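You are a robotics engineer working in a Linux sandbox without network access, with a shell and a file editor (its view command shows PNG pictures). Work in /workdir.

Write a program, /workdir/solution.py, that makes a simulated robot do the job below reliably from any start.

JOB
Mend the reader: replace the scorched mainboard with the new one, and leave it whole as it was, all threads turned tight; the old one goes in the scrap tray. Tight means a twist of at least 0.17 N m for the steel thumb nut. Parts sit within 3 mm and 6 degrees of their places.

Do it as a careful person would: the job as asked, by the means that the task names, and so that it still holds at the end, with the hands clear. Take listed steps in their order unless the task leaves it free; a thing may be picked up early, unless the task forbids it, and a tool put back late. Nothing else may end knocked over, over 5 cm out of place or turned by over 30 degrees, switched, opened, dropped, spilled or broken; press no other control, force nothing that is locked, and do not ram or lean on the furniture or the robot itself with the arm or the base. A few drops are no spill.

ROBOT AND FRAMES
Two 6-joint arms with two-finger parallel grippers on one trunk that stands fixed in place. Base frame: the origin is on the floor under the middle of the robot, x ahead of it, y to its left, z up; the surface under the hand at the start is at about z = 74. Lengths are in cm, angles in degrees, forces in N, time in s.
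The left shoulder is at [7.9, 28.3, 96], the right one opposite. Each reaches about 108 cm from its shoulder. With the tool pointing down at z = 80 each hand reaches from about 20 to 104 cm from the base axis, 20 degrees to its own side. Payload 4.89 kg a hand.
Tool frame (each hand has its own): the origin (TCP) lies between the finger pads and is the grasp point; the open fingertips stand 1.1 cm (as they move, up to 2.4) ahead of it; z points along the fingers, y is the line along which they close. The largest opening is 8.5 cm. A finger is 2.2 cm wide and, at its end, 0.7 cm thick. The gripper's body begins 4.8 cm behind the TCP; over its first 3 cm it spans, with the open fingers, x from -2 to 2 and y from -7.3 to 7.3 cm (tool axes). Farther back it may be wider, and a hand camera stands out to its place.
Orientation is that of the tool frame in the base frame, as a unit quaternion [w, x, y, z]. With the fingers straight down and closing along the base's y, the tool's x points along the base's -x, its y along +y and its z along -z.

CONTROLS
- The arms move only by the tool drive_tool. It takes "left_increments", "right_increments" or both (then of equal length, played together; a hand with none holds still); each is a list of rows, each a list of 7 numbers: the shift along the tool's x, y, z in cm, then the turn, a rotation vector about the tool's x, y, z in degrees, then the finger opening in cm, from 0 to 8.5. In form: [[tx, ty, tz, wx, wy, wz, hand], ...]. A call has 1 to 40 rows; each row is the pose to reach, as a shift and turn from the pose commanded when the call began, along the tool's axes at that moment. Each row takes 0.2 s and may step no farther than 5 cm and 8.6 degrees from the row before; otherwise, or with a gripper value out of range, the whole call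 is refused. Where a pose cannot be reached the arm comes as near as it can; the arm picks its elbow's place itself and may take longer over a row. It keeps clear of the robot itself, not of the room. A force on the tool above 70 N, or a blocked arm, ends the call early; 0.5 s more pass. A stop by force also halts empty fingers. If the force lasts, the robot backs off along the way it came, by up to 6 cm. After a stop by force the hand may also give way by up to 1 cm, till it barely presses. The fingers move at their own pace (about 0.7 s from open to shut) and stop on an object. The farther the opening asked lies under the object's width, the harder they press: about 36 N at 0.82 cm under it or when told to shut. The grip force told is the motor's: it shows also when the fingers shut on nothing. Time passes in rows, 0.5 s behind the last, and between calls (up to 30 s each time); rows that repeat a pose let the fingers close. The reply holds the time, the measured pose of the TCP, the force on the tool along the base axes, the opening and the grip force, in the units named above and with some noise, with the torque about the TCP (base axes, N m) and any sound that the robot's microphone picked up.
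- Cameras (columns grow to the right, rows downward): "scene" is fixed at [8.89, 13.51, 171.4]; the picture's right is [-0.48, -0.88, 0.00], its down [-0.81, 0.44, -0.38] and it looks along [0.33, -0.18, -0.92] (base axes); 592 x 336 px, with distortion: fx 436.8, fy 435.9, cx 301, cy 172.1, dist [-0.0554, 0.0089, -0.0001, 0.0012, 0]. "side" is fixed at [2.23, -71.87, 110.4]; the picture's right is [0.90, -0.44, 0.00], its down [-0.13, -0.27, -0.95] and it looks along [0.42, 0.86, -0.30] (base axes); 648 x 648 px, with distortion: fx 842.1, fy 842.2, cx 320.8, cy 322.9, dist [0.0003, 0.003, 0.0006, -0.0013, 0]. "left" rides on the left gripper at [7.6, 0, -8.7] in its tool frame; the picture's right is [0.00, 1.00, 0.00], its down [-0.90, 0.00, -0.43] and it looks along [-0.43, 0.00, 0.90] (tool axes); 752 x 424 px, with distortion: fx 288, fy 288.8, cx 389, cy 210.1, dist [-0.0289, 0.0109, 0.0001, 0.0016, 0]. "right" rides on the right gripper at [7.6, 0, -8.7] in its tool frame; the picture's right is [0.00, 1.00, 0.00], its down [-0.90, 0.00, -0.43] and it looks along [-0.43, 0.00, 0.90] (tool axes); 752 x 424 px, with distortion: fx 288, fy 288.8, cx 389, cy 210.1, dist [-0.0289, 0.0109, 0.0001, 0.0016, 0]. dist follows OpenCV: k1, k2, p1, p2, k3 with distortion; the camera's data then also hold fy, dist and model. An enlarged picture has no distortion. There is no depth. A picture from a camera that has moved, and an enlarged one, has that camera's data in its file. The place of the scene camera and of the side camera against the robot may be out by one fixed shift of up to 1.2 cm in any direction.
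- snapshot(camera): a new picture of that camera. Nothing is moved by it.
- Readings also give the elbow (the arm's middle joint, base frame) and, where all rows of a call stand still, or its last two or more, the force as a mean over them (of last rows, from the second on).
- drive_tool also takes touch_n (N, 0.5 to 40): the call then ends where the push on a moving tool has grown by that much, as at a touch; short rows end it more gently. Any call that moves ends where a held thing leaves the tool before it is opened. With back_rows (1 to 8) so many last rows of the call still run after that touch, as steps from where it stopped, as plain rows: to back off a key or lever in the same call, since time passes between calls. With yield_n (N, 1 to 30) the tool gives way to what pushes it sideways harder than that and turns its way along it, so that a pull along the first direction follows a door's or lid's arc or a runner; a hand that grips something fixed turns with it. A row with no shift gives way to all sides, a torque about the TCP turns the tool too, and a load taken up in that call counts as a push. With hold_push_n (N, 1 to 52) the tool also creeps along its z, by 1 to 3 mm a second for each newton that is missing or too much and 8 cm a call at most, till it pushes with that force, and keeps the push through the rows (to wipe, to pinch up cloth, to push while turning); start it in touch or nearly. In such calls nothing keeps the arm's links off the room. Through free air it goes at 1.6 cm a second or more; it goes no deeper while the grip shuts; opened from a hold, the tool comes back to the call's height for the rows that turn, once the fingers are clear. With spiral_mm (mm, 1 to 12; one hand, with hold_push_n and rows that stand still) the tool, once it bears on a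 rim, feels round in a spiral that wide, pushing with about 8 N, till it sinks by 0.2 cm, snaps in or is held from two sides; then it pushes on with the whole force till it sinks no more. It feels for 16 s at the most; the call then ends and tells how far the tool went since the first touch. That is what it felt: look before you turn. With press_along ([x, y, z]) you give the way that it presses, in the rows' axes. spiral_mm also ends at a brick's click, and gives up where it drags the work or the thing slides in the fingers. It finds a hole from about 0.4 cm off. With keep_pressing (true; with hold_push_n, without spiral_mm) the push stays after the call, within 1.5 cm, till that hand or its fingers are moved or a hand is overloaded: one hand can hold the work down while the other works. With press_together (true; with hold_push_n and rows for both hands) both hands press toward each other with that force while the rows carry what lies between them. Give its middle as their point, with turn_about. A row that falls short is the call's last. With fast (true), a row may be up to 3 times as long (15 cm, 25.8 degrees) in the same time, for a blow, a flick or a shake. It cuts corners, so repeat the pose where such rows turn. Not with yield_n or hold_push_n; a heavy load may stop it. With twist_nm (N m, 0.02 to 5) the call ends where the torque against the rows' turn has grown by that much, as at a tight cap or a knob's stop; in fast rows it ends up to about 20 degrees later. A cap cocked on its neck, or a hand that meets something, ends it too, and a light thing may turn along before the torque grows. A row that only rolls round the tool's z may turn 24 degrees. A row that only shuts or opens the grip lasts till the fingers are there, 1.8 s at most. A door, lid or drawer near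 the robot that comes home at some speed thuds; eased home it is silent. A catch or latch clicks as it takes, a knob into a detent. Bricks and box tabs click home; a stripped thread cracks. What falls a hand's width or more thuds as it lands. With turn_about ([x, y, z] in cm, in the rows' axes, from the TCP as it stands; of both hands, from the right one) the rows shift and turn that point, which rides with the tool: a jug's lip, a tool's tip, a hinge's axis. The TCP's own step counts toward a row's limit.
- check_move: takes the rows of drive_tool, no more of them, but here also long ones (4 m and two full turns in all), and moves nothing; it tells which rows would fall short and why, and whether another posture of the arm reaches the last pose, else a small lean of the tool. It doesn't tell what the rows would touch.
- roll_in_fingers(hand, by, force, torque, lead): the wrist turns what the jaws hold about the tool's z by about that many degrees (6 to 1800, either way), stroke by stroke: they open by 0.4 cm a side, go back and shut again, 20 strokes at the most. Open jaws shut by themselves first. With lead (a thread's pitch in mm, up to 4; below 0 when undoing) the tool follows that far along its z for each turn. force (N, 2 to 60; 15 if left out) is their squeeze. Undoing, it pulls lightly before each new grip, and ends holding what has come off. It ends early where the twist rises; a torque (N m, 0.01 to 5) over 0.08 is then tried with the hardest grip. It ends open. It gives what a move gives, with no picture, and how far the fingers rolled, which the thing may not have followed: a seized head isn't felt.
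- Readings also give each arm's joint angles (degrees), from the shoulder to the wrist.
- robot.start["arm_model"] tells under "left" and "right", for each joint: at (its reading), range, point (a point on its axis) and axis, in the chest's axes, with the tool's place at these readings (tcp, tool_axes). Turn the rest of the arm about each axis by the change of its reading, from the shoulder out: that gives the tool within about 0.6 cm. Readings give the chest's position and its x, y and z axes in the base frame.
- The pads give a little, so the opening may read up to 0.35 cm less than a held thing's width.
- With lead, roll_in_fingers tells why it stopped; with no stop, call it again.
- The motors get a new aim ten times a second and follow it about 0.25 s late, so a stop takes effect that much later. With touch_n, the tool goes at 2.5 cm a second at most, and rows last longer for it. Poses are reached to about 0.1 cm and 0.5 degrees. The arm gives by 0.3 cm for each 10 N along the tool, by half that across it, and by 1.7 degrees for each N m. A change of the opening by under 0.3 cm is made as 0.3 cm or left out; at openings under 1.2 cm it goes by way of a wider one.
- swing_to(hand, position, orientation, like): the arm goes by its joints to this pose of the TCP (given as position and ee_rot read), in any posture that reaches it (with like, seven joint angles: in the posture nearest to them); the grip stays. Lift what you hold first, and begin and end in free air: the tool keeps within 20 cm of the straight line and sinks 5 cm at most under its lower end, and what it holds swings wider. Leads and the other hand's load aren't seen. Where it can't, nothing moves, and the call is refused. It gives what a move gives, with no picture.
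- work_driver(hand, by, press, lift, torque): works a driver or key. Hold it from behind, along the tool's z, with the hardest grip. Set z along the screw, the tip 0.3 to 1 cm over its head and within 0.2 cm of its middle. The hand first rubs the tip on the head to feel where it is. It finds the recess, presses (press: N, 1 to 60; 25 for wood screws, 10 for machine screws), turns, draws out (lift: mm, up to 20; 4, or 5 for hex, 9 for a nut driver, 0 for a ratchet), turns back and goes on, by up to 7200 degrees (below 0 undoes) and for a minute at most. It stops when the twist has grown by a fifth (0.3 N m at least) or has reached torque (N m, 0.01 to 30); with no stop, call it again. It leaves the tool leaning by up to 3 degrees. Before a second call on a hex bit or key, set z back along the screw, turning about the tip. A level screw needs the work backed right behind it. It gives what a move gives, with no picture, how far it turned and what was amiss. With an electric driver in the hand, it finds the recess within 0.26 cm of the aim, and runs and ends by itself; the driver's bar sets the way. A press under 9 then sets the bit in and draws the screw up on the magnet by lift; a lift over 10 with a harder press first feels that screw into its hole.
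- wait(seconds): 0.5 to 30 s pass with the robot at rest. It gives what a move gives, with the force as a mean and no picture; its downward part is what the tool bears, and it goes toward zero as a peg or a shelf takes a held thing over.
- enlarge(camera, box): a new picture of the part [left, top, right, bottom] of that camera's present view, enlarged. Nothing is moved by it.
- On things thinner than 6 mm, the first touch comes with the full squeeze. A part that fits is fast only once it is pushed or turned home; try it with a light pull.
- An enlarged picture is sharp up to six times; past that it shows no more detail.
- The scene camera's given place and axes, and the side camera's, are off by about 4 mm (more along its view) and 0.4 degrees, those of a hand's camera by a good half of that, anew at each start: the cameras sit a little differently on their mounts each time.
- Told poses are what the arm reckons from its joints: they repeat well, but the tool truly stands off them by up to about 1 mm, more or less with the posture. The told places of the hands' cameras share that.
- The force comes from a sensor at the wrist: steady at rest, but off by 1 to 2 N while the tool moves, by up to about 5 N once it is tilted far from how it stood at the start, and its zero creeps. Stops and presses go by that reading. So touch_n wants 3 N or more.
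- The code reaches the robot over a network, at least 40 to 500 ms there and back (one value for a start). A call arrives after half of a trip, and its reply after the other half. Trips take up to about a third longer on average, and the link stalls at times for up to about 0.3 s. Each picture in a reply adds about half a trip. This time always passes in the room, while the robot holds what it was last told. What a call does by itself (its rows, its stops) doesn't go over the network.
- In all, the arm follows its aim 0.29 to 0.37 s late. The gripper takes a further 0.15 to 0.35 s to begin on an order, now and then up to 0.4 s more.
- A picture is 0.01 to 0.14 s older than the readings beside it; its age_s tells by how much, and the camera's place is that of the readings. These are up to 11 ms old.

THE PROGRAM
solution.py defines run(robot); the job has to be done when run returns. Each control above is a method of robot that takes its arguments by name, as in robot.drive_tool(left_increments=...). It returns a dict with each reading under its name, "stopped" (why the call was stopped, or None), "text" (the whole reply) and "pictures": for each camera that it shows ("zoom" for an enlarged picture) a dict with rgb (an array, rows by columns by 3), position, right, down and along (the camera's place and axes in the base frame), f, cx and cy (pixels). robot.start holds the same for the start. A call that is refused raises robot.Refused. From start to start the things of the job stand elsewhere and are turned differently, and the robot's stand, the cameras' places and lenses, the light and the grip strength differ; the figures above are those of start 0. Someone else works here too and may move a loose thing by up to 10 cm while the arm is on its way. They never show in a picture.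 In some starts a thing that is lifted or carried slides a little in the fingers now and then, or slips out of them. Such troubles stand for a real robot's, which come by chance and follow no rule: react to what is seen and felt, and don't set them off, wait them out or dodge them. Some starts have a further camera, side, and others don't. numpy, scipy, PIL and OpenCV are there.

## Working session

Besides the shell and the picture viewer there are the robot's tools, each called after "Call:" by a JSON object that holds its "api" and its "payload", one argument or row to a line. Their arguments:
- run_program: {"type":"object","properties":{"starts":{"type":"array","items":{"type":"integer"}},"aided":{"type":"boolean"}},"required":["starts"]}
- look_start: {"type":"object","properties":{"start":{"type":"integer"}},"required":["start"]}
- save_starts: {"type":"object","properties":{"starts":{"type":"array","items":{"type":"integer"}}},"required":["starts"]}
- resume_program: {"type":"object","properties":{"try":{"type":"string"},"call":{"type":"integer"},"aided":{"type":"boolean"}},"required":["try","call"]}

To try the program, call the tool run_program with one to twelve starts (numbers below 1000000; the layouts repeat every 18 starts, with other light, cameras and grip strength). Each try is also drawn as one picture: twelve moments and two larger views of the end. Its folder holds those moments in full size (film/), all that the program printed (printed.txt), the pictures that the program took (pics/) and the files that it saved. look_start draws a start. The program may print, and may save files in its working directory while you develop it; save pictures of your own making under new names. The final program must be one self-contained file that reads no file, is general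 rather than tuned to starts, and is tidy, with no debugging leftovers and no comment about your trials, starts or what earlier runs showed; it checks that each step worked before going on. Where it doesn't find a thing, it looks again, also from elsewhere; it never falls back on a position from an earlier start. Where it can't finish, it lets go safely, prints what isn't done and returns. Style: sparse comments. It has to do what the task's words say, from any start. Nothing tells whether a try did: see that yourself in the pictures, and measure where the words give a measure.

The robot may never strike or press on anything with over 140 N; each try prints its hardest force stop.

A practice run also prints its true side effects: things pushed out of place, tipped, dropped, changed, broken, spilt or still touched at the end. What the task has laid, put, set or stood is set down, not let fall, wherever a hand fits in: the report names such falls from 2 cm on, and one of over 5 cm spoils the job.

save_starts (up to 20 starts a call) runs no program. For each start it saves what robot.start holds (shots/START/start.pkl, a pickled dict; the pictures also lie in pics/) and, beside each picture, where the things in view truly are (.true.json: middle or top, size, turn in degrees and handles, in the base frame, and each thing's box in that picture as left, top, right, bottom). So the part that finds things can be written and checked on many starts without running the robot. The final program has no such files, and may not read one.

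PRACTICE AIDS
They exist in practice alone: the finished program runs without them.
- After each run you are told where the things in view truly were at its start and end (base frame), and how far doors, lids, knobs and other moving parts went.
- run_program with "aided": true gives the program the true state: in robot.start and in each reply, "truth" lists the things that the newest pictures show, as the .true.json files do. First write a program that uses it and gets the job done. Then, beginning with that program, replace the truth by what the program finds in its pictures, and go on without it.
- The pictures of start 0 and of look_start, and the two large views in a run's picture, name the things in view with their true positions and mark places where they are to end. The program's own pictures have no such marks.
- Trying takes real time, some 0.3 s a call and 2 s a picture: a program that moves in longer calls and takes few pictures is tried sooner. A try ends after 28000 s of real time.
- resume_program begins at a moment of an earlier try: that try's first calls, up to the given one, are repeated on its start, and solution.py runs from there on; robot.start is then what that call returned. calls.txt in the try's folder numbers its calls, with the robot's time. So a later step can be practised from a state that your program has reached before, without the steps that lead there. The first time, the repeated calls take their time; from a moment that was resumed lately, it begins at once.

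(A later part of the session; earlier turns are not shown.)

```bash
cd /workdir/dev; wc -l *.py; cat p0_head.py p1_vision.py
```

```text
     8 build.py
    56 bundle.py
   137 dbg.py
    10 dbgmock.py
    92 e.py
    18 e1.py
    11 e2.py
    39 e3.py
    31 e4.py
    38 e5.py
    47 e6.py
    49 e7.py
    45 e8.py
    18 e9.py
     7 ed.py
    30 exp1.py
    28 exp2.py
    21 geo.py
    12 kl.py
    65 lib0.py
    62 mock.py
    80 p0_head.py
   300 p1_vision.py
   267 p2_parts.py
   247 p3_arm.py
   685 p4_job.py
    11 rec.py
    21 rect.py
    14 t1.py
    60 t10.py
    12 t2.py
    25 t3.py
    11 t4.py
    13 t5.py
    17 t6.py
    22 t7.py
    15 t8.py
    15 t9.py
     8 truth.py
    32 vt.py
  2679 total
"""Replace the scorched mainboard of the reader. Lengths in cm, angles in degrees."""
from collections import namedtuple
from functools import partial
from itertools import product

import cv2
import numpy as np
from scipy.ndimage import gaussian_filter1d, map_coordinates
from scipy.optimize import least_squares
from scipy.spatial.transform import Rotation

UP = np.array([0.0, 0.0, 1.0])
TABLE = 74.0


class Trouble(Exception):
    """A step that could not be done."""


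# ---------------------------------------------------------------- poses

def frame(at=(0, 0, 0), yaw=0.0, rot=None):
    pose = np.eye(4)
    pose[:3, :3] = turn(UP * yaw) if rot is None else rot
    pose[:3, 3] = at
    return pose


def turn(vector):
    return Rotation.from_rotvec(vector, degrees=True).as_matrix()


def rotvec(rot):
    return Rotation.from_matrix(rot).as_rotvec(degrees=True)


def apply(pose, points):
    return np.asarray(points, float) @ pose[:3, :3].T + pose[:3, 3]


def inverse(pose):
    return np.linalg.inv(pose)


def shifted(pose, by):
    return frame(pose[:3, 3] + by, rot=pose[:3, :3])


def raised(pose, by):
    return shifted(pose, UP * by)


def nudged(pose, change):
    return pose @ frame(change[:3], rot=turn(change[3:6]))


def heading(pose):
    return float(np.degrees(np.arctan2(pose[1, 0], pose[0, 0])))


def tilt(pose):
    return float(np.degrees(np.arccos(np.clip(pose[2, 2], -1, 1))))


def wrap(angle):
    return (angle + 180.0) % 360.0 - 180.0


def levelled(pose, z):
    return frame([*pose[:2, 3], z], heading(pose))


def both_ways(pose):
    return [pose, pose @ frame(yaw=180)]


def apart(a, b):
    return float(np.linalg.norm(a[:2, 3] - b[:2, 3]))


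# ---------------------------------------------------------------- pictures

MAT_COLOUR = np.array([0.78, 1.05, 1.17]) * 110
BRIGHT = np.array([0.34, 0.33, 0.33])
YELLOW = np.array([0.5, 0.3, -0.8])
GREEN = np.array([-0.2, 1.2, -1.0])
WARM = np.array([1.2, 0.0, -0.8])
STEEL = np.array([0.8, -0.7, 0.7])
RED = np.array([1.0, -0.5, -0.5])


def white_balance(rgb, otherwise=np.ones(3)):
    pixels = rgb[::2, ::2].reshape(-1, 3).astype(float)
    light = pixels.mean(1)
    mat = pixels[(pixels[:, 2] - pixels[:, 0] > 0.18 * light) & (light > 45)]
    return MAT_COLOUR / np.median(mat, 0) if len(mat) > 0.04 * len(pixels) else otherwise


def ramp(value, low, high):
    return np.clip((value - low) / (high - low), 0, 1)


def colour_classes(rgb):
    light = rgb.mean(-1)
    r, g, b = np.moveaxis(rgb / (light[..., None] + 4), -1, 0)
    yellow = ramp(g - b, 0.45, 0.65) * ramp(light, 30, 50)
    mat = ramp(b - r, 0.16, 0.28) * ramp(light, 35, 50) * ramp(light, 175, 155)
    neutral = ramp(abs(b - r), 0.24, 0.14) * ramp(abs(g - b), 0.2, 0.1)
    return {
        'mat': mat,
        'yellow': yellow,
        'red': ramp(r - g, 0.45, 0.7) * ramp(g - b, -0.12, -0.04),
        'green': ramp(g - b, 0.06, 0.16) * ramp(r - g, 0.22, 0.12) * (1 - yellow) * ramp(light, 55, 75),
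        'dark': ramp(light, 85, 55) * ramp(abs(b - r), 0.4, 0.25),
        'white': neutral * ramp(light, 135, 165),
        'grey': neutral * ramp(light, 35, 55),
    }


def shaded(points, eye, pose, boxes):
    """Which points lie behind one of the boxes (given in pose), seen from the eye."""
    hidden = np.zeros(points.shape[:-1], bool)
    local = inverse(pose)
    start = apply(local, eye)
    ray = apply(local, points) - start
    ray[abs(ray) < 1e-9] = 1e-9
    for low, high in boxes:
        a, b = (np.array(low) - start) / ray, (np.array(high) - start) / ray
        enter, leave = np.minimum(a, b).max(-1), np.maximum(a, b).min(-1)
        hidden |= (enter < leave) & (enter < 0.995) & (leave > 0)
    return hidden


class View:
    """A picture with its camera, and the things known to stand in the way."""

    def __init__(self, picture, gain, mount=np.zeros(6), screens=()):
        self.rgb = (picture['rgb'] * gain).astype(np.float32)
        axes = np.stack([picture['right'], picture['down'], picture['along']], 1)
        self.told = frame(picture['position'], rot=Rotation.from_matrix(axes).as_matrix())
        self.pose = nudged(self.told, mount)
        self.focus = np.array([picture['f'], picture.get('fy', picture['f'])])
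        self.centre = np.array([picture['cx'], picture['cy']])
        self.dist = picture.get('dist', np.zeros(5))
        self.screens = list(screens)
        self.size = np.array(self.rgb.shape[1::-1])

    @property
    def eye(self):
        return self.pose[:3, 3]

    def project(self, points, pose=None):
        local = apply(inverse(self.pose if pose is None else pose), points)
        x, y = np.moveaxis(local[..., :2] / np.maximum(local[..., 2:], 0.1), -1, 0)
        k1, k2, p1, p2, k3 = self.dist
        r = np.minimum(x * x + y * y, 3.0)
        scale = 1 + r * (k1 + r * (k2 + r * k3))
        x, y = x * scale + 2 * p1 * x * y + p2 * (r + 2 * x * x), y * scale + p1 * (r + 2 * y * y) + 2 * p2 * x * y
        return np.stack([x, y], -1) * self.focus + self.centre

    def sees(self, points):
        pixels = self.project(points)
        seen = ((pixels > 2) & (pixels < self.size - 3)).all(-1)
        for pose, boxes in self.screens:
            seen &= ~shaded(points, self.eye, pose, boxes)
        return seen

    def along_ray(self, point, z):
        """The point at height z that is seen in the same place."""
        return self.eye + (point - self.eye) * (z - self.eye[2]) / (point[2] - self.eye[2])

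    def classes_at(self, points):
        """Colour classes at a grid of points, all zero where they are not seen."""
        pixels = self.project(points).astype(np.float32)
        step = np.median(np.linalg.norm(np.diff(pixels, axis=0), axis=-1)) if len(pixels) > 1 else 1.0
        source = cv2.GaussianBlur(self.rgb, (0, 0), np.clip(0.35 * step, 0.6, 4.0))
        seen = self.sees(points)
        found = colour_classes(cv2.remap(source, pixels[..., 0], pixels[..., 1], cv2.INTER_LINEAR))
        found['seen'] = seen
        return {name: (value * seen).astype(np.float32) for name, value in found.items()}


def plane_grid(centre, half, step, z):
    xs, ys = (c + np.arange(-h, h + step / 2, step) for c, h in zip(centre, np.broadcast_to(half, 2)))
    x, y = np.meshgrid(xs, ys, indexing='ij')
    return np.stack([x, y, np.full_like(x, z)], -1)


# ---------------------------------------------------------------- edges

class Edge:
    """Points along a level outline that runs anticlockwise round its face.

    tint: the colour that the face has more of than its surround; wall: depth of the side below it
    (None leaves out the side that faces the camera); reach: how far off it can be told from others.
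    """

    def __init__(self, corners, z, tint, wall=0.0, reach=2.0, spacing=0.3, trim=0.2, closed=True):
        corners = np.array(corners, float)
        ends = np.roll(corners, -1, 0)
        points, tangents = [], []
        for a, b in list(zip(corners, ends))[:None if closed else -1]:
            length = np.linalg.norm(b - a)
            count = max(1, int((length - 2 * trim) / spacing))
            for s in trim + (np.arange(count) + 0.5) / count * (length - 2 * trim):
                points.append([*(a + (b - a) * s / length), z])
                tangents.append([*((b - a) / length), 0.0])
        self.points, self.tangents = np.array(points), np.array(tangents)
        self.outward = np.cross(self.tangents, UP)
        self.tint, self.wall, self.reach = tint, wall, reach

    def visible(self, eye):
        facing = ((eye - self.points) * self.outward).sum(1) > 0
        if self.wall is None:
            return self.points[~facing], self.tangents[~facing]
        return self.points - np.outer(facing, UP) * self.wall, self.tangents


def rectangle(hx, hy, cx=0.0, cy=0.0):
    return [(cx - hx, cy - hy), (cx + hx, cy - hy), (cx + hx, cy + hy), (cx - hx, cy + hy)]


def ring(radius, z, tint, centre=(0, 0), count=24, **options):
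    angles = np.arange(count) * 2 * np.pi / count
    corners = np.stack([np.cos(angles), np.sin(angles)], 1) * radius / np.cos(np.pi / count) + centre
    return Edge(corners, z, tint, spacing=9.0, trim=0.0, **options)


def trace(view, shape, pose, reach):
    """Look across each visible edge point for the colour step that belongs to it."""
    eye = apply(inverse(pose), view.eye)
    found = []
    for edge in shape.edges:
        if edge.reach < reach:
            continue
        local, tangents = edge.visible(eye)
        keep = view.sees(apply(pose, local)) & ~shaded(local, eye, np.eye(4), shape.screens)
        if not keep.any():
            continue
        local, tangents = local[keep], tangents[keep]
        pixels = view.project(apply(pose, local))
        along = view.project(apply(pose, local + 0.01 * tangents)) - pixels
        along /= np.linalg.norm(along, axis=1, keepdims=True)
        normal = np.stack([-along[:, 1], along[:, 0]], 1)
        scale = view.focus[0] / np.linalg.norm(local - eye, axis=1)
        span = max(3.0, reach * float(np.median(scale)))
        blur = max(1.0, span / 14)
        steps = np.arange(-np.ceil(span + 2), np.ceil(span + 2) + 0.1, 0.5)
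        grid = (pixels[:, None, None] + normal[:, None, None] * steps[:, None, None]
                + along[:, None, None] * np.linspace(-2, 2, 5)[:, None])
        channel = view.rgb @ edge.tint.astype(np.float32)
        profile = map_coordinates(channel, [grid[..., 1], grid[..., 0]], order=1, mode='nearest').mean(-1)
        drop = -gaussian_filter1d(profile, 2 * blur, axis=1, order=1, mode='nearest') * 5 * blur
        peak = np.zeros_like(drop, bool)
        peak[:, 1:-1] = (drop[:, 1:-1] >= drop[:, :-2]) & (drop[:, 1:-1] > drop[:, 2:])
        merit = np.where(peak, np.sqrt(np.maximum(drop, 0)) * np.exp(-0.5 * (steps / span) ** 2), 0)
        best = np.clip(merit.argmax(1), 1, len(steps) - 2)
        before, top, after = (drop[np.arange(len(best)), best + k] for k in (-1, 0, 1))
        offset = steps[best] + 0.25 * (before - after) / np.minimum(before - 2 * top + after, -1e-6)
        weight = ramp(top, 3, 12) * (merit.max(1) > 0)
        found.append(np.column_stack([local, pixels + normal * np.nan_to_num(offset)[:, None], normal, scale, weight]))
    return np.vstack(found) if found else np.zeros((0, 9))


def misfit(view, marks, pose, camera=None):
    """Distance, in cm at the part, between traced edges and the model's."""
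    pixels = view.project(apply(pose, marks[:, :3]), camera)
    return ((pixels - marks[:, 3:5]) * marks[:, 5:7]).sum(1) / marks[:, 7]


def robust(error, weight, scale):
    return weight * np.sign(error) * np.sqrt(np.log1p((error / scale) ** 2))


def support(view, shape, pose):
    """The share of the visible edge points that the picture bears out, and their number."""
    marks = trace(view, shape, pose, 0.08)
    if len(marks) < 12:
        return 0.0, len(marks)
    near = abs(misfit(view, marks, pose)) < np.maximum(0.045, 1.0 / marks[:, 7])
    return float((near & (marks[:, 8] > 0.4)).mean()), len(marks)


LEVEL = (9, 9, 1e-4, 1e-3, 1e-3, 90)
LOOSE = (9, 9, 2.0, 10, 10, 90)


def refine(views, shape, guess, freedom=LEVEL, reach=0.9):
    """Fit a part's edges; freedom is how far each of the six pose numbers may stray."""
    freedom = np.array(freedom, float)
    pivot = frame(UP * shape.face)
    x = np.zeros(6)

    def posed(values):
        return nudged(guess @ pivot, values * freedom) @ inverse(pivot)

    for span in [r for r in (1.5, 0.9, 0.5, 0.3) if r <= reach] + [0.2, 0.12, 0.08]:
        marks = [trace(view, shape, posed(x), span) for view in views]
        if sum(len(m) for m in marks) < 12:
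            return posed(x), 0.0
        scale = max(0.015, span / 5)

        def errors(values):
            pose = posed(values)
            parts = [robust(misfit(view, m, pose), m[:, 8], scale) for view, m in zip(views, marks)]
            return np.concatenate(parts + [values * 3])

        x = least_squares(errors, x, x_scale='jac', max_nfev=25).x
    shares = np.array([support(view, shape, posed(x)) for view in views])
    return posed(x), float(shares[:, 0] @ shares[:, 1] / max(shares[:, 1].sum(), 1))


def lying_pose(view, shape, guess, anyhow):
    """The pose of a flat thing near the guess, or None; with anyhow, steep slants are tried too."""
    for reach in (0.3, 0.9, 1.5):
        level, level_share = refine([view], shape, levelled(guess, guess[2, 3]), LEVEL, reach)
        pose, share = refine([view], shape, level if tilt(guess) < 2 else guess, LOOSE, 0.3 if level_share > 0.5 else reach)
        if max(level_share, share) > 0.6:
            break
    if anyhow and max(level_share, share) < 0.85:
        middle = apply(guess, UP * shape.face)
        for roll, pitch, reach in product((0, 20, -20, 45, -45), (0, 20, -20), (0.9, 1.5)):
            slanted = frame(rot=turn(UP * heading(guess)) @ turn([roll, pitch, 0])) @ frame(-UP * shape.face)
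            height = max(middle[2], TABLE - apply(slanted, shape.corners)[:, 2].min())
            fit = refine([view], shape, shifted(slanted, view.along_ray(middle, height)), LOOSE, reach)
            if fit[1] > share and apply(fit[0], shape.corners)[:, 2].min() > TABLE - 0.6:
                pose, share = fit
    if max(level_share, share) <= 0.6:
        return None
    same = abs(pose[2, 3] - level[2, 3]) < 0.2 and tilt(pose) < 1.5
    if level_share > 0.6 and (same or level_share > share):
        return level
    return levelled(pose, pose[2, 3]) if tilt(pose) < 1.0 else pose


def fit_mount(views, shape, guess):
    """Find how a hand camera really sits, from views of one part lying level at a known height."""
    spread = np.array([9, 9, 90, 0.3, 0.3, 0.3, 0.3, 0.3, 0.3])
    x = np.zeros(9)
    for span in (0.9, 0.5, 0.2, 0.12, 0.08):
        marks = [trace(view, shape, guess @ frame([*x[:2], 0], x[2]), span) for view in views]

        def errors(values):
            pose = guess @ frame([*values[:2], 0], values[2])
            parts = [robust(misfit(view, m, pose, nudged(view.told, values[3:])), m[:, 8], max(0.015, span / 5))
                     for view, m in zip(views, marks)]
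            return np.concatenate(parts + [values / spread * 2])

        x = least_squares(errors, x, x_scale='jac', max_nfev=25).x
        for view in views:
            view.pose = nudged(view.told, x[3:])
    pose = guess @ frame([*x[:2], 0], x[2])
    return x[3:], pose, min(support(view, shape, pose)[0] for view in views)


def search(view, shape, centre, radius, z, count=3):
    """Places near the centre where the colours match a part lying level with its foot at z."""
    step = shape.grain if np.max(radius) < 25 else 1.5 * shape.grain
    half = int(np.ceil(shape.radius / step)) + 5
    grid = plane_grid(centre[:2], np.array(radius) + half * step, step, z + shape.face)
    classes = view.classes_at(grid)
    local = plane_grid((0, 0), half * step, step, 0.0)
    best, yaws = np.full(grid.shape[:2], -9.0), np.zeros(grid.shape[:2])
    for yaw in np.arange(0, shape.period, 6.0):
        x, y, _ = np.moveaxis(local @ turn(UP * yaw), -1, 0)
        score = 0
        for name, weight, region in shape.patches:
            mask = region(x, y).astype(np.float32)
            score = score + weight * cv2.filter2D(classes[name], -1, mask / mask.sum(), borderType=cv2.BORDER_CONSTANT)
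        yaws[score > best] = yaw
        best = np.maximum(best, score)
    best, yaws, grid = (a[half:-half, half:-half] for a in (best, yaws, grid))
    places = []
    for _ in range(count):
        at = np.unravel_index(best.argmax(), best.shape)
        places.append((frame([*grid[at][:2], z], yaws[at]), float(best[at])))
        best[np.linalg.norm(grid - grid[at], axis=-1) < 0.7 * shape.radius] = -9
    return places
```

```bash
cd /workdir/dev; cat p2_parts.py p3_arm.py
```

```text
# ---------------------------------------------------------------- the parts (origin under the middle)

def within(hx, hy, cx=0.0, cy=0.0):
    return lambda x, y: (abs(x - cx) <= hx) & (abs(y - cy) <= hy)


def band(hx, hy, width):
    return lambda x, y: within(hx + width, hy + width)(x, y) & ~within(hx, hy)(x, y)


def disc(inner, outer):
    return lambda x, y: (np.hypot(x, y) >= inner) & (np.hypot(x, y) <= outer)


def oval(hx, hy, centre, count=28):
    angles = (np.arange(count) + 0.5) * 2 * np.pi / count
    unit = np.stack([np.cos(angles), np.sin(angles)], 1)
    return np.sign(unit) * abs(unit) ** 0.71 * (hx, hy) + centre


def basin(hx, hy, wall, floor, rim):
    walls = [((-hx, hy - wall, 0), (hx, hy, rim)), ((-hx, -hy, 0), (hx, wall - hy, rim)),
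             ((hx - wall, -hy, 0), (hx, hy, rim)), ((-hx, -hy, 0), (wall - hx, hy, rim))]
    return walls + [((-hx, -hy, 0), (hx, hy, floor))]


class Shape:
    """size: half length, half width and height; face: the height at which its colour patches lie;
    period: the turn after which it looks the same; screens: boxes of it that hide its own edges."""

    def __init__(self, size, face, edges=(), patches=(), period=180, grain=0.3, screens=(), boxes=None):
        self.size, self.face, self.edges, self.patches = size, face, edges, patches
        self.period, self.grain, self.screens = period, grain, screens
        self.boxes = boxes or [((-size[0], -size[1], 0.0), size)]
        self.corners = np.array([(x, y, z) for x, y in rectangle(*size[:2]) for z in (0.0, face)])
        self.radius = float(np.hypot(*size[:2]))

    def distance(self, pose, points):
        """How far points lie outside the footprint, seen from above."""
        outside = abs(apply(inverse(levelled(pose, 0)), points)[..., :2]) - self.size[:2]
        return np.linalg.norm(np.maximum(outside, 0), axis=-1)


STUDS = (-6.1, 6.1)
STUD_TOP = 5.4
STUD_BOXES = [((x - 0.45, -0.45, 2.7), (x + 0.45, 0.45, STUD_TOP + 0.1)) for x in STUDS]

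COVER = Shape(
    (7.5, 5.5, 3.6), 2.0,
    [Edge(rectangle(7.5, 5.5), 2.0, YELLOW, wall=2.0, spacing=0.4),
     Edge(rectangle(2.4, 2.6), 3.39, -YELLOW, wall=1.39)]
    + [ring(r + side * 0.083, 3.63, BRIGHT * side, reach=0.12) for r in (0.556, 1.155, 1.754) for side in (-1, 1)],
    [('yellow', 0.55, band(4.4, 3.4, 1.8)), ('yellow', -0.3, within(2, 2)), ('dark', 0.15, within(2, 2)),
     ('yellow', -0.4, band(7.7, 5.7, 1.2)), ('mat', 0.3, band(7.9, 5.9, 1.0))],
    180, 0.3, [((-2.3, -2.5, 2.0), (2.3, 2.5, 3.3))],
    [((-7.6, -5.6, -0.1), (7.6, 5.6, 2.0)), ((-2.4, -2.6, 2.0), (2.4, 2.6, 3.6))])

HOUSING = Shape(
    (7.5, 5.5, STUD_TOP), 2.0,
    [Edge(rectangle(7.5, 5.5), 1.92, WARM, wall=None),
     Edge(rectangle(7.1, 5.1), 1.97, -BRIGHT, reach=0.3, spacing=0.5, trim=0.4)],
    [('grey', 0.55, band(6.0, 4.0, 1.3)), ('mat', -0.4, within(7.3, 5.3)), ('mat', 0.45, band(7.8, 5.8, 1.2))],
    180, 0.3, STUD_BOXES, STUD_BOXES + basin(7.5, 5.5, 0.5, 0.4, 2.0))

BAR = Shape(
    (6.9, 1.3, 0.8), 0.8,
    [Edge(rectangle(6.9, 1.3), 0.8, BRIGHT, wall=None, spacing=0.2)]
    + [ring(0.37, 0.8, -BRIGHT, (x, 0), 16, reach=0.3) for x in STUDS],
    [('white', 1.0, within(6.7, 1.1)), ('white', -0.8, band(7.1, 1.6, 1.0))],
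    180, 0.2)

SPEAKER = (-2.71, -0.86)
BOARD = Shape(
    (4.2, 2.8, 1.05), 0.4,
    [Edge(side, 0.39, GREEN, closed=False, trim=0.0, spacing=0.15)
     for side in ([(3.9, 2.81), (0.6, 2.81)], [(4.21, -2.5), (4.21, 2.5)],
                  [(-3.7, -2.81), (3.9, -2.81)], [(-4.21, 0.7), (-4.21, -2.3)])]
    + [Edge(oval(0.835, 1.335, SPEAKER), 0.92, BRIGHT, trim=0.0, spacing=9.0, reach=0.9)],
    [('green', 0.6, lambda x, y: within(2.4, 2.6, 1.7)(x, y) & ~within(2.2, 1.9, 0.9)(x, y)),
     ('green', 0.15, within(0.6, 1.1, *SPEAKER)), ('green', -0.5, band(4.4, 3.0, 0.8)),
     ('green', -0.15, within(1.4, 0.6, -2.7, 2.1)),
     ('dark', 0.3, lambda x, y: within(1.25, 1.8, *SPEAKER)(x, y) & ~within(0.85, 1.3, *SPEAKER)(x, y))],
    360, 0.2, [((-3.9, -2.5, 0.4), (-1.5, 0.8, 0.85)), ((-1.0, 1.45, 0.4), (0.2, 2.8, 1.05))])

NUT = Shape(
    (1.2, 1.2, 1.5), 1.5,
    [ring(1.2, 1.39, STEEL, count=48)],
    [('grey', 1.0, disc(0.45, 1.1)), ('grey', -0.8, disc(1.45, 2.0))],
    1, 0.12)

TRAY = Shape(
    (8.0, 5.75, 2.6), 2.6,
    [Edge(rectangle(7.93, 5.68), 2.6, RED, wall=None, trim=1.2)],
    [('red', 1.0, band(5.5, 3.6, 1.9)), ('red', -0.8, band(8.3, 6.0, 1.2))],
    180, 0.3, boxes=basin(8.0, 5.75, 0.7, 0.4, 2.6))

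REST = Shape((5.0, 1.8, 1.4), 1.4)


def is_scorched(view, pose):
    classes = view.classes_at(apply(pose, plane_grid((1.0, 0.0), (1.2, 1.2), 0.15, 0.4)))
    return classes['green'].sum() < 0.3 * classes['seen'].sum()


NUT_MIDDLE = frame(UP)
NUT_BODY = ((1.2, 0.5, 1.5), (0.75, 0.0, 0.5))
NUT_RESTS = {0: 1.0, 44: 1.2, 90: 1.2, 180: 0.5}  # the tilts at which it can lie, and the height of its middle


def nut_sheen(pose, eye, points):
    """For rays to the points, the chance of seeing grey: the steel mirrors the table where it faces down."""
    start = apply(inverse(pose), eye)
    ray = apply(inverse(pose), points) - start
    ray /= np.linalg.norm(ray, axis=-1, keepdims=True)
    chance, nearest = np.full(points.shape[:-1], 0.08), np.inf
    flat = (ray[..., :2] ** 2).sum(-1) + 1e-9
    closest = -(ray[..., :2] @ start[:2]) / flat
    for radius, low, high in NUT_BODY:
        half = np.sqrt(np.maximum(closest ** 2 - (start[:2] @ start[:2] - radius ** 2) / flat, 0))
        ends = np.sort([(z - start[2]) / (ray[..., 2] + 1e-9) for z in (low, high)], 0)
        depth = np.maximum(closest - half, ends[0])
        hit = (depth < np.minimum(closest + half, ends[1])) & (depth < nearest)
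        normal = np.where((depth > ends[0])[..., None], (start + depth[..., None] * ray) * [1, 1, 0] / radius, UP)
        rise = (ray - 2 * (ray * normal).sum(-1, keepdims=True) * normal) @ pose[2, :3]
        chance = np.where(hit, np.interp(rise, [-0.3, 0.3], [0.25, 0.92]), chance)
        nearest = np.where(hit, depth, nearest)
    return chance


def shows_collar(view, pose):
    angles = np.radians(np.arange(0, 360, 10))
    spokes = np.stack([np.cos(angles), np.sin(angles), 0 * angles], 1)[:, None] * np.arange(0.55, 0.95, 0.02)[:, None]
    pixels = view.project(apply(pose, spokes + UP * NUT.face)).astype(np.float32)
    light = cv2.remap(cv2.GaussianBlur(view.rgb.mean(-1), (0, 0), 1.0), pixels[..., 0], pixels[..., 1], cv2.INTER_LINEAR)
    return np.median(abs(light[:, 6:] + light[:, :-6] - 2 * light[:, 3:-3]).max(1)) > 0.14 * light.mean()


def fallen_nut(view, foot):
    """The pose of a nut that lies anyhow near this point of its support, or None."""
    step, centre = 0.07, foot + UP
    grid = plane_grid(centre[:2], 4.2, step, centre[2])
    window = plane_grid(centre[:2], 24 * step, step, centre[2])
    classes = view.classes_at(grid)
    wide = cv2.erode(np.uint8(classes['grey'] + classes['dark'] > 0.5), np.ones((40, 40), np.uint8), borderValue=1)
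    steel = classes['grey'] * (cv2.dilate(wide, np.ones((46, 46), np.uint8)) == 0)
    found = {}
    for fall, height in NUT_RESTS.items():
        for yaw in range(0, 360 if fall % 180 else 1, 12):
            pose = frame(foot + UP * height, rot=turn(UP * yaw) @ turn([0, fall, 0])) @ inverse(NUT_MIDDLE)
            chance = nut_sheen(pose, view.eye, window)
            against = np.log((1 - chance) / 0.92)
            score = cv2.filter2D(steel, -1, np.log(chance / 0.08) - against, borderType=cv2.BORDER_CONSTANT) + against.sum()
            at = np.unravel_index(score.argmax(), score.shape)
            found[fall, yaw] = score[at] * step ** 2, shifted(pose, grid[at] - centre)
    fall, yaw = max(found, key=lambda key: found[key][0])
    if found[fall, yaw][0] < 2.0:
        return None
    if fall % 180 == 0:
        fall = 180 * shows_collar(view, found[0, 0][1])
    return found[fall, yaw][1]


def standing_nut(view, guess):
    for reach in (0.3, 0.9, 1.5):
        pose, share = refine([view], NUT, guess, LEVEL, reach)
        if share > 0.6:
            return frame(pose[:3, 3], heading(guess))
    return None


# The leaflet leans on a stand; its origin is the middle of its foot, y points to the back.
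SHEET = frame(rot=turn([63.0, 0, 0]))
SHEET_HALF, SHEET_HIGH, STAND_DEEP = 21.0, 29.7, 19.5


def find_leaflet(views):
    """The pose at which paper lies inside the sheet's outline and the mat just outside it."""
    across, upward = np.linspace(-20, 20, 21), np.linspace(1.5, 20, 10)

    def border(margin):
        return [(u, -margin, 0) for u in across] + [(s * (SHEET_HALF + margin), v, 0) for s in (-1, 1) for v in upward]

    probes = []
    for view in views:
        classes = colour_classes(cv2.GaussianBlur(view.rgb, (0, 0), 1.0))
        paper = np.minimum(classes['grey'] + classes['yellow'] + classes['dark'], 1) - 2 * classes['mat']
        probes += [(view, paper, border(-0.7) + border(-2.5)), (view, classes['mat'], border(0.7) + border(2.5)),
                   (view, 2 * classes['yellow'], [(u, v, 0) for u in across for v in (3, 6, 9)])]

    def best_of(centre, half, step, yaws):
        places = plane_grid(centre, half, step, TABLE).reshape(-1, 1, 3)
        scores = np.zeros((len(yaws), len(places)))
        for row, yaw in zip(scores, yaws):
            for view, layer, points in probes:
                pixels = view.project(places + apply(frame(yaw=yaw) @ SHEET, points)).astype(np.float32)
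                row += cv2.remap(layer, pixels[..., 0], pixels[..., 1], cv2.INTER_LINEAR).mean(1)
        i, j = np.unravel_index(scores.argmax(), scores.shape)
        return frame(places[j, 0], yaws[i])

    pose = best_of((78, 0), (42, 42), 2.0, np.arange(-150, -29, 6.0))
    return best_of(pose[:2, 3], 3.0, 0.3, heading(pose) + np.arange(-6, 6.1, 1.0))


def leaflet_distance(leaflet, points):
    local = apply(inverse(leaflet), points)
    before = apply(inverse(SHEET), local)[:, 2]
    outside = np.stack([abs(local[:, 0]) - SHEET_HALF, before, local[:, 1] - STAND_DEEP], 1)
    above = local[:, 2] - SHEET_HIGH * SHEET[2, 1]
    return np.maximum(np.linalg.norm(np.maximum(outside, 0), axis=1) + np.minimum(outside.max(1), 0), above)


# ---------------------------------------------------------------- the bench

class Bench:
    """What is known to lie on the table, and where the table is bare."""

    def __init__(self, things):
        self.things, self.leaflet = things, None
        self.cells = plane_grid((68, 12), (44, 48), 1.0, TABLE)
        self.free = np.zeros(self.cells.shape[:2], bool)
        self.outline = None

    def others(self, part=None):
        return [thing for thing in self.things if thing is not part and thing.pose is not None and not thing.holder]

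    def ground(self, points, part, margin=0.0):
        """The height of whatever lies under each point, the part itself left out."""
        height = np.full(points.shape[:-1], TABLE)
        for other in self.others(part):
            local = apply(inverse(levelled(other.pose, 0)), points)[..., :2]
            for low, high in other.shape.boxes:
                over = ((local + margin > low[:2]) & (local - margin < high[:2])).all(-1)
                height = np.where(over, np.maximum(height, other.pose[2, 3] + high[2]), height)
        return height

    def clear_height(self):
        """The height at which a hand passes over everything; a part gone astray may lie on top of others."""
        tops = [TABLE + 11.0 if thing.astray else thing.pose[2, 3] + thing.shape.size[2] for thing in self.others()]
        return max(tops + [TABLE + STUD_TOP]) + 0.7

    def note_free_table(self, view):
        classes = view.classes_at(self.cells)
        seen = cv2.erode(classes['seen'], np.ones((3, 3), np.uint8)) > 0
        self.free = np.where(seen, classes['mat'] > 0.5, self.free)

    def trace_outline(self):
        solid = cv2.morphologyEx(self.free.astype(np.uint8), cv2.MORPH_OPEN, np.ones((5, 5), np.uint8))
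        if not solid.any():
            raise Trouble('the table was not seen')
        self.outline = cv2.convexHull(self.cells[solid > 0][:, :2].astype(np.float32))

    def inland(self, point):
        """How far a point lies inside the table's edge."""
        return cv2.pointPolygonTest(self.outline, (float(point[0]), float(point[1])), True)

    def elbow_room(self, part, yaw):
        """For each cell of the table, the room round the part if it lay there."""
        edge = cv2.distanceTransform(np.pad(self.free, 1).astype(np.uint8), cv2.DIST_L2, 5)[1:-1, 1:-1]
        inland = np.reshape([self.inland(cell) for cell in self.cells.reshape(-1, 3)], edge.shape)
        room = np.where(edge < 3, 0, np.minimum(edge + 5, inland + 1))
        for other in self.others(part):
            room = np.minimum(room, other.shape.distance(other.pose, self.cells))
            if other.spot is not None:
                room = np.minimum(room, other.shape.distance(other.spot, self.cells))
        around = plane_grid((0, 0), int(part.shape.radius) + 1, 1.0, 0)
        footprint = part.shape.distance(frame(yaw=yaw), around) < 0.5
        return cv2.erode(room.astype(np.float32), footprint.astype(np.uint8))


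# ---------------------------------------------------------------- the arms

DOWN = np.diag([-1.0, 1.0, -1.0])
CAMERA = frame((7.6, 0, -8.7), rot=turn([0, -25.5, 0]) @ turn(UP * 90))
UPPER_ARM, FOREARM, WRIST_LINK, WRIST_OFFSET, HAND_LENGTH = 42.5, 39.2, 10.0, 13.4, 24.2
REACH = 81.2
WRIST_RANGE = 165.0
FENCE, WALL = -51.0, 58.0
GIVE = 0.038  # cm for each newton along the tool


def fingertip(gap):
    """How far the fingertips stand ahead of the TCP."""
    return float(np.interp(gap, [2.4, 4, 5.6, 7, 8.5], [2.42, 2.28, 2.01, 1.67, 1.15]))


def hand_boxes(gap):
    end, half = fingertip(gap), gap / 2
    boxes = [((-3.8, -4.5, -20), (3.8, 4.5, -5.9))]
    for x, inner, outer, back, front in ((1.25, half - 0.05, half + 1.6, end - 4, end + 0.08),
                                         (2.0, half + 0.1, half + 2.8, -6, end - 3.6),
                                         (2.0, half / 2 + 0.3, 7.5, -7, end - 5.2)):
        boxes += [((-x, inner, back), (x, outer, front)), ((-x, -outer, back), (x, -inner, front))]
    return boxes


def hand_points(width, opening):
    """Points of the hand that could meet something as it comes down open and shuts to the width."""
    end, half = fingertip(opening), opening / 2
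    fingers = [(gap / 2 + y, fingertip(gap)) for gap in (width, opening) for y in (0, 0.7)] + [(half + 1.4, end - 2)]
    points = [(x, y, z) for y, z in fingers for x in np.linspace(-1.1, 1.1, 4)]
    points += [(x, y, z) for y, z in ((half + 1, end - 3.6), (half + 2.8, end - 3.6), (7.3, end - 5.6)) for x in (-2, 0, 2)]
    points += [(x, y, z) for x, z in ((3.8, -5.9), (-3.8, -5.9), (-4.2, -13), (7.9, -6.8), (10.2, -7.7)) for y in (0, 3)]
    return np.vstack([points, np.multiply(points, [1, -1, 1])])


def pointing_down(yaw, lean=0.0):
    return turn(UP * yaw) @ DOWN @ turn([0, lean, 0])


def tool_yaw(pose):
    return float(np.degrees(np.arctan2(-pose[0, 1], pose[1, 1])))


class Arm:
    def __init__(self, robot, side, bench):
        self.robot, self.side, self.bench = robot, side, bench
        self.sign = 1 if side == 'left' else -1
        self.shoulder = np.array([6.0, 42.0 * self.sign, 96.0])
        self.rest_at = (40.0, 40.0, 102.0) if side == 'left' else (42.0, -27.0, 102.0)
        picture = robot.start['pictures'][side]
        self.gain = white_balance(picture['rgb'])
        self.lens = View(picture, self.gain)
        self.mount, self.calibrated = np.zeros(6), False
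        self.load, self.hold = None, None
        self.read(robot.start)
        self.opening = self.free_opening = min(self.gap, 8.5)

    def read(self, reply):
        w, x, y, z = reply[self.side + '_ee_rot']
        self.pose = frame(reply[self.side + '_position'], rot=Rotation.from_quat([x, y, z, w]).as_matrix())
        self.gap = reply[self.side + '_finger_gap']
        self.squeeze = reply[self.side + '_grasp_force']
        self.push, self.twist = reply[self.side + '_force'][2], reply[self.side + '_torque'][2]

    def links(self, pose):
        """The bearing of the arm's plane, the wrist's middle and the forearm's end."""
        wrist = pose[:3, 3] - HAND_LENGTH * pose[:3, 2]
        x, y, _ = wrist - self.shoulder
        bearing = np.arctan2(y, x) + self.sign * np.arcsin(min(WRIST_OFFSET / np.hypot(x, y), 1))
        normal = np.array([-np.sin(bearing), np.cos(bearing), 0])
        link = np.cross(pose[:3, 2], normal)
        end = wrist - WRIST_LINK * link / np.linalg.norm(link) + self.sign * WRIST_OFFSET * normal
        return float(np.degrees(bearing)), wrist, end

    def stretch(self, pose):
        return float(np.linalg.norm(self.links(pose)[2] - self.shoulder))

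    def wrist_angle(self, pose):
        return wrap(tool_yaw(pose) - self.links(pose)[0])

    def with_wrist_at(self, pose, angle):
        return frame(pose[:3, 3], rot=turn(UP * (angle - self.wrist_angle(pose))) @ pose[:3, :3])

    def pulled_in(self, pose):
        inward = (self.shoulder - pose[:3, 3]) * [1, 1, 0]
        while self.stretch(pose) > REACH:
            pose = shifted(pose, 0.3 * inward / np.linalg.norm(inward))
        return pose

    def room(self, pose):
        """The least gap between the arm, with its load, and the leaflet, the fence or the wall."""
        _, wrist, end = self.links(pose)
        balls = np.array([(0, -4.5, 0.5, 1.3), (0, 4.5, 0.5, 1.3), (0, -5.1, -4.5, 2.2), (0, 5.1, -4.5, 2.2),
                          (0, 0, -7, 4.2), (0, 0, -13, 4.2), (0, 0, -19, 4.2), (7.9, 0, -10, 3.2)])
        points = [apply(pose, balls[:, :3]), [wrist, (wrist + end) / 2, end, end + 0.15 * (self.shoulder - end)]]
        if self.load:
            points.append(apply(pose @ self.hold, self.load.shape.corners))
        points = np.vstack(points)
        radii = np.concatenate([balls[:, 3], [5.5, 5.5, 4.5, 4.5], np.zeros(len(points) - len(balls) - 4)])
        gaps = np.min([leaflet_distance(self.bench.leaflet, points), points[:, 1] - FENCE, WALL - points[:, 1]], 0)
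        return float((gaps - radii).min())

    def lifted(self, pose):
        """The pose, raised till fingers and load pass over all that lies on the table."""
        points = [(x, y, 2.42) for x in (-1.1, 1.1) for y in (-3, 3)]
        if self.load:
            points += list(apply(self.hold, self.load.shape.corners))
        return raised(pose, max(0.0, self.bench.clear_height() - apply(pose, points)[:, 2].min()))

    def grips(self, least, most):
        return self.squeeze > 5 and least - 0.45 < self.gap < most + 0.45

    def let_go(self):
        part, self.load = self.load, None
        part.pose, part.holder = self.pose @ self.hold, None

    def drive(self, rows, **options):
        """Play the rows; tell whether a touch or twist that was asked for ended them."""
        try:
            reply = self.robot.drive_tool(**{self.side + '_increments': rows}, **options)
        except self.robot.Refused as refusal:
            raise Trouble(f'a move was refused: {refusal}')
        self.read(reply)
        if self.load and self.squeeze < 5:
            part = self.load
            self.let_go()
            part.pose, part.astray = levelled(part.pose, self.bench.ground(part.pose[:3, 3], part)), True
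            raise Trouble(f'the {part.name} slipped from the fingers')
        if reply['stopped'] and not options:
            raise Trouble(f'the {self.side} arm was stopped')
        if 'hold_push_n' in options and self.push > 2:
            self.follow([raised(self.pose, GIVE * self.push)])
        return bool(reply['stopped'])

    def follow(self, poses, **options):
        while poses:
            rows = []
            for pose in poses[:40]:
                step = inverse(self.pose) @ pose
                turned = rotvec(step[:3, :3])
                if np.linalg.norm(turned) > 165:
                    break
                rows.append([*step[:3, 3].tolist(), *turned.tolist(), self.opening])
            if self.drive(rows, **options):
                return True
            poses = poses[len(rows):]
            if poses and np.linalg.norm(poses[0][:3, 3] - self.pose[:3, 3]) > 4.9:
                raise Trouble(f'the {self.side} arm fell short')
        return False

    def course(self, start, goal, step=None):
        """Poses along a straight line, rolling the way the wrist allows; eased unless a step is given."""
        roll = self.wrist_angle(goal) - self.wrist_angle(start) + self.links(goal)[0] - self.links(start)[0]
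        lean = rotvec(turn(-UP * roll) @ goal[:3, :3] @ start[:3, :3].T)
        shift = goal[:3, 3] - start[:3, 3]
        rows = max(np.linalg.norm(shift) / (step or 2.7), (abs(roll) + np.linalg.norm(lean)) / 5.2)
        times = np.linspace(0, 1, int(np.ceil(rows)) + 2)[1:]
        if step is None:
            times = times * times * (3 - 2 * times)
        return [frame(start[:3, 3] + t * shift, rot=turn(UP * roll * t) @ turn(lean * t) @ start[:3, :3]) for t in times]

    def travel(self, goal):
        """Rise clear, and go to the goal or to over it, round the front of the leaflet if need be."""
        start, goal = self.lifted(self.pose), self.pulled_in(self.lifted(goal))
        wanted = min(3.0, self.room(start), self.room(goal)) - 0.2
        best, best_room = None, -np.inf
        for before in (None, 5, 9, 13, 17):
            stops = [self.pose, self.pulled_in(start), goal]
            if before:
                leaflet = self.bench.leaflet
                backs = [max(0, before + (inverse(leaflet) @ pose)[1, 3]) for pose in stops[1:]]
                stops[2:2] = [self.pulled_in(shifted(pose, -back * leaflet[:3, 1])) for pose, back in zip(stops[1:], backs)]
            path = [pose for a, b in zip(stops, stops[1:]) if not np.allclose(a, b) for pose in self.course(a, b)]
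            room = min(self.room(pose) for pose in path + [goal])
            if room > best_room:
                best, best_room = path, room
            if room >= wanted:
                break
        if best_room < min(0.0, self.room(self.pose)) - 0.5:
            raise Trouble(f'the {self.side} arm has no free way')
        self.follow(best + [goal])
        if np.linalg.norm(goal[:3, 3] - self.pose[:3, 3]) > 1.0:
            raise Trouble(f'the {self.side} arm fell short')

    def align(self, goal):
        for _ in range(2):
            error = inverse(self.pose) @ goal
            if np.linalg.norm(error[:3, 3]) < 0.05 and np.linalg.norm(rotvec(error[:3, :3])) < 0.3:
                break
            self.follow(self.course(self.pose, goal, 0.6))

    def feel(self, goal, step, force):
        """Go slowly toward the goal; tell whether something was met."""
        return self.follow(self.course(self.pose, goal, step), touch_n=force)

    def press_options(self, force):
        return {'hold_push_n': force, 'press_along': (-UP @ self.pose[:3, :3]).tolist()}

    def set_fingers(self, opening):
        self.opening = opening
        self.drive([[0, 0, 0, 0, 0, 0, opening]])

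    def roll(self, angle, step, advance=0.0, **options):
        """Turn about the tool's axis, clockwise from above, going ahead by the advance."""
        count = min(40, max(1, int(np.ceil(abs(angle) / step))))
        rows = [[0, 0, advance * k / count, 0, 0, angle * k / count, self.opening] for k in range(1, count + 1)]
        return self.drive(rows, **options)

    def rest(self):
        pose = frame(self.rest_at, rot=DOWN)
        if not self.load and np.linalg.norm(self.pose[:3, 3] - self.rest_at) > 2:
            self.travel(pose)

    def viewpoint(self, shape, pose, rot):
        """A tool pose from which a part is seen whole, clear of the fingers and the load."""
        middle = apply(pose, UP * shape.face)
        tool = frame(middle + UP * (0 if self.load else 8), rot=rot)
        tool = self.lifted(tool)
        camera = tool @ CAMERA
        ray = camera[:3, :3] @ [0, -0.64, 1]
        near = camera[:3, 3] + ray * (middle[2] - camera[2, 3]) / ray[2]
        ahead = np.cross(rot[:, 1], -UP)
        extent = max(5.4, ((apply(pose, shape.corners) - middle) @ ahead).max())
        return shifted(tool, middle + extent * ahead - near)

    def look(self, points=None, at_load=False):
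        """A picture of the hand's camera, enlarged about the points if there are any."""
        if points is None:
            picture = self.robot.snapshot(camera=self.side)['pictures'][self.side]
            self.gain = white_balance(picture['rgb'], self.gain)
        else:
            size = self.lens.size
            pixels = np.clip(self.lens.project(points, self.pose @ CAMERA), 0, size)
            low, high = pixels.min(0) - 22, pixels.max(0) + 22
            half = size * np.clip(((high - low) / size).max(), 0.22, 0.98) / 2
            middle = np.clip((low + high) / 2, half, size - half)
            box = [int(v) for v in (*(middle - half), *(middle + half))]
            picture = self.robot.enlarge(camera=self.side, box=box)['pictures']['zoom']
        view = View(picture, self.gain, self.mount)
        view.tool = view.told @ inverse(CAMERA)
        view.screens = [(view.tool, hand_boxes(self.gap))]
        if self.load and not at_load:
            view.screens.append((view.tool @ self.hold, self.load.shape.boxes))
        return view
```

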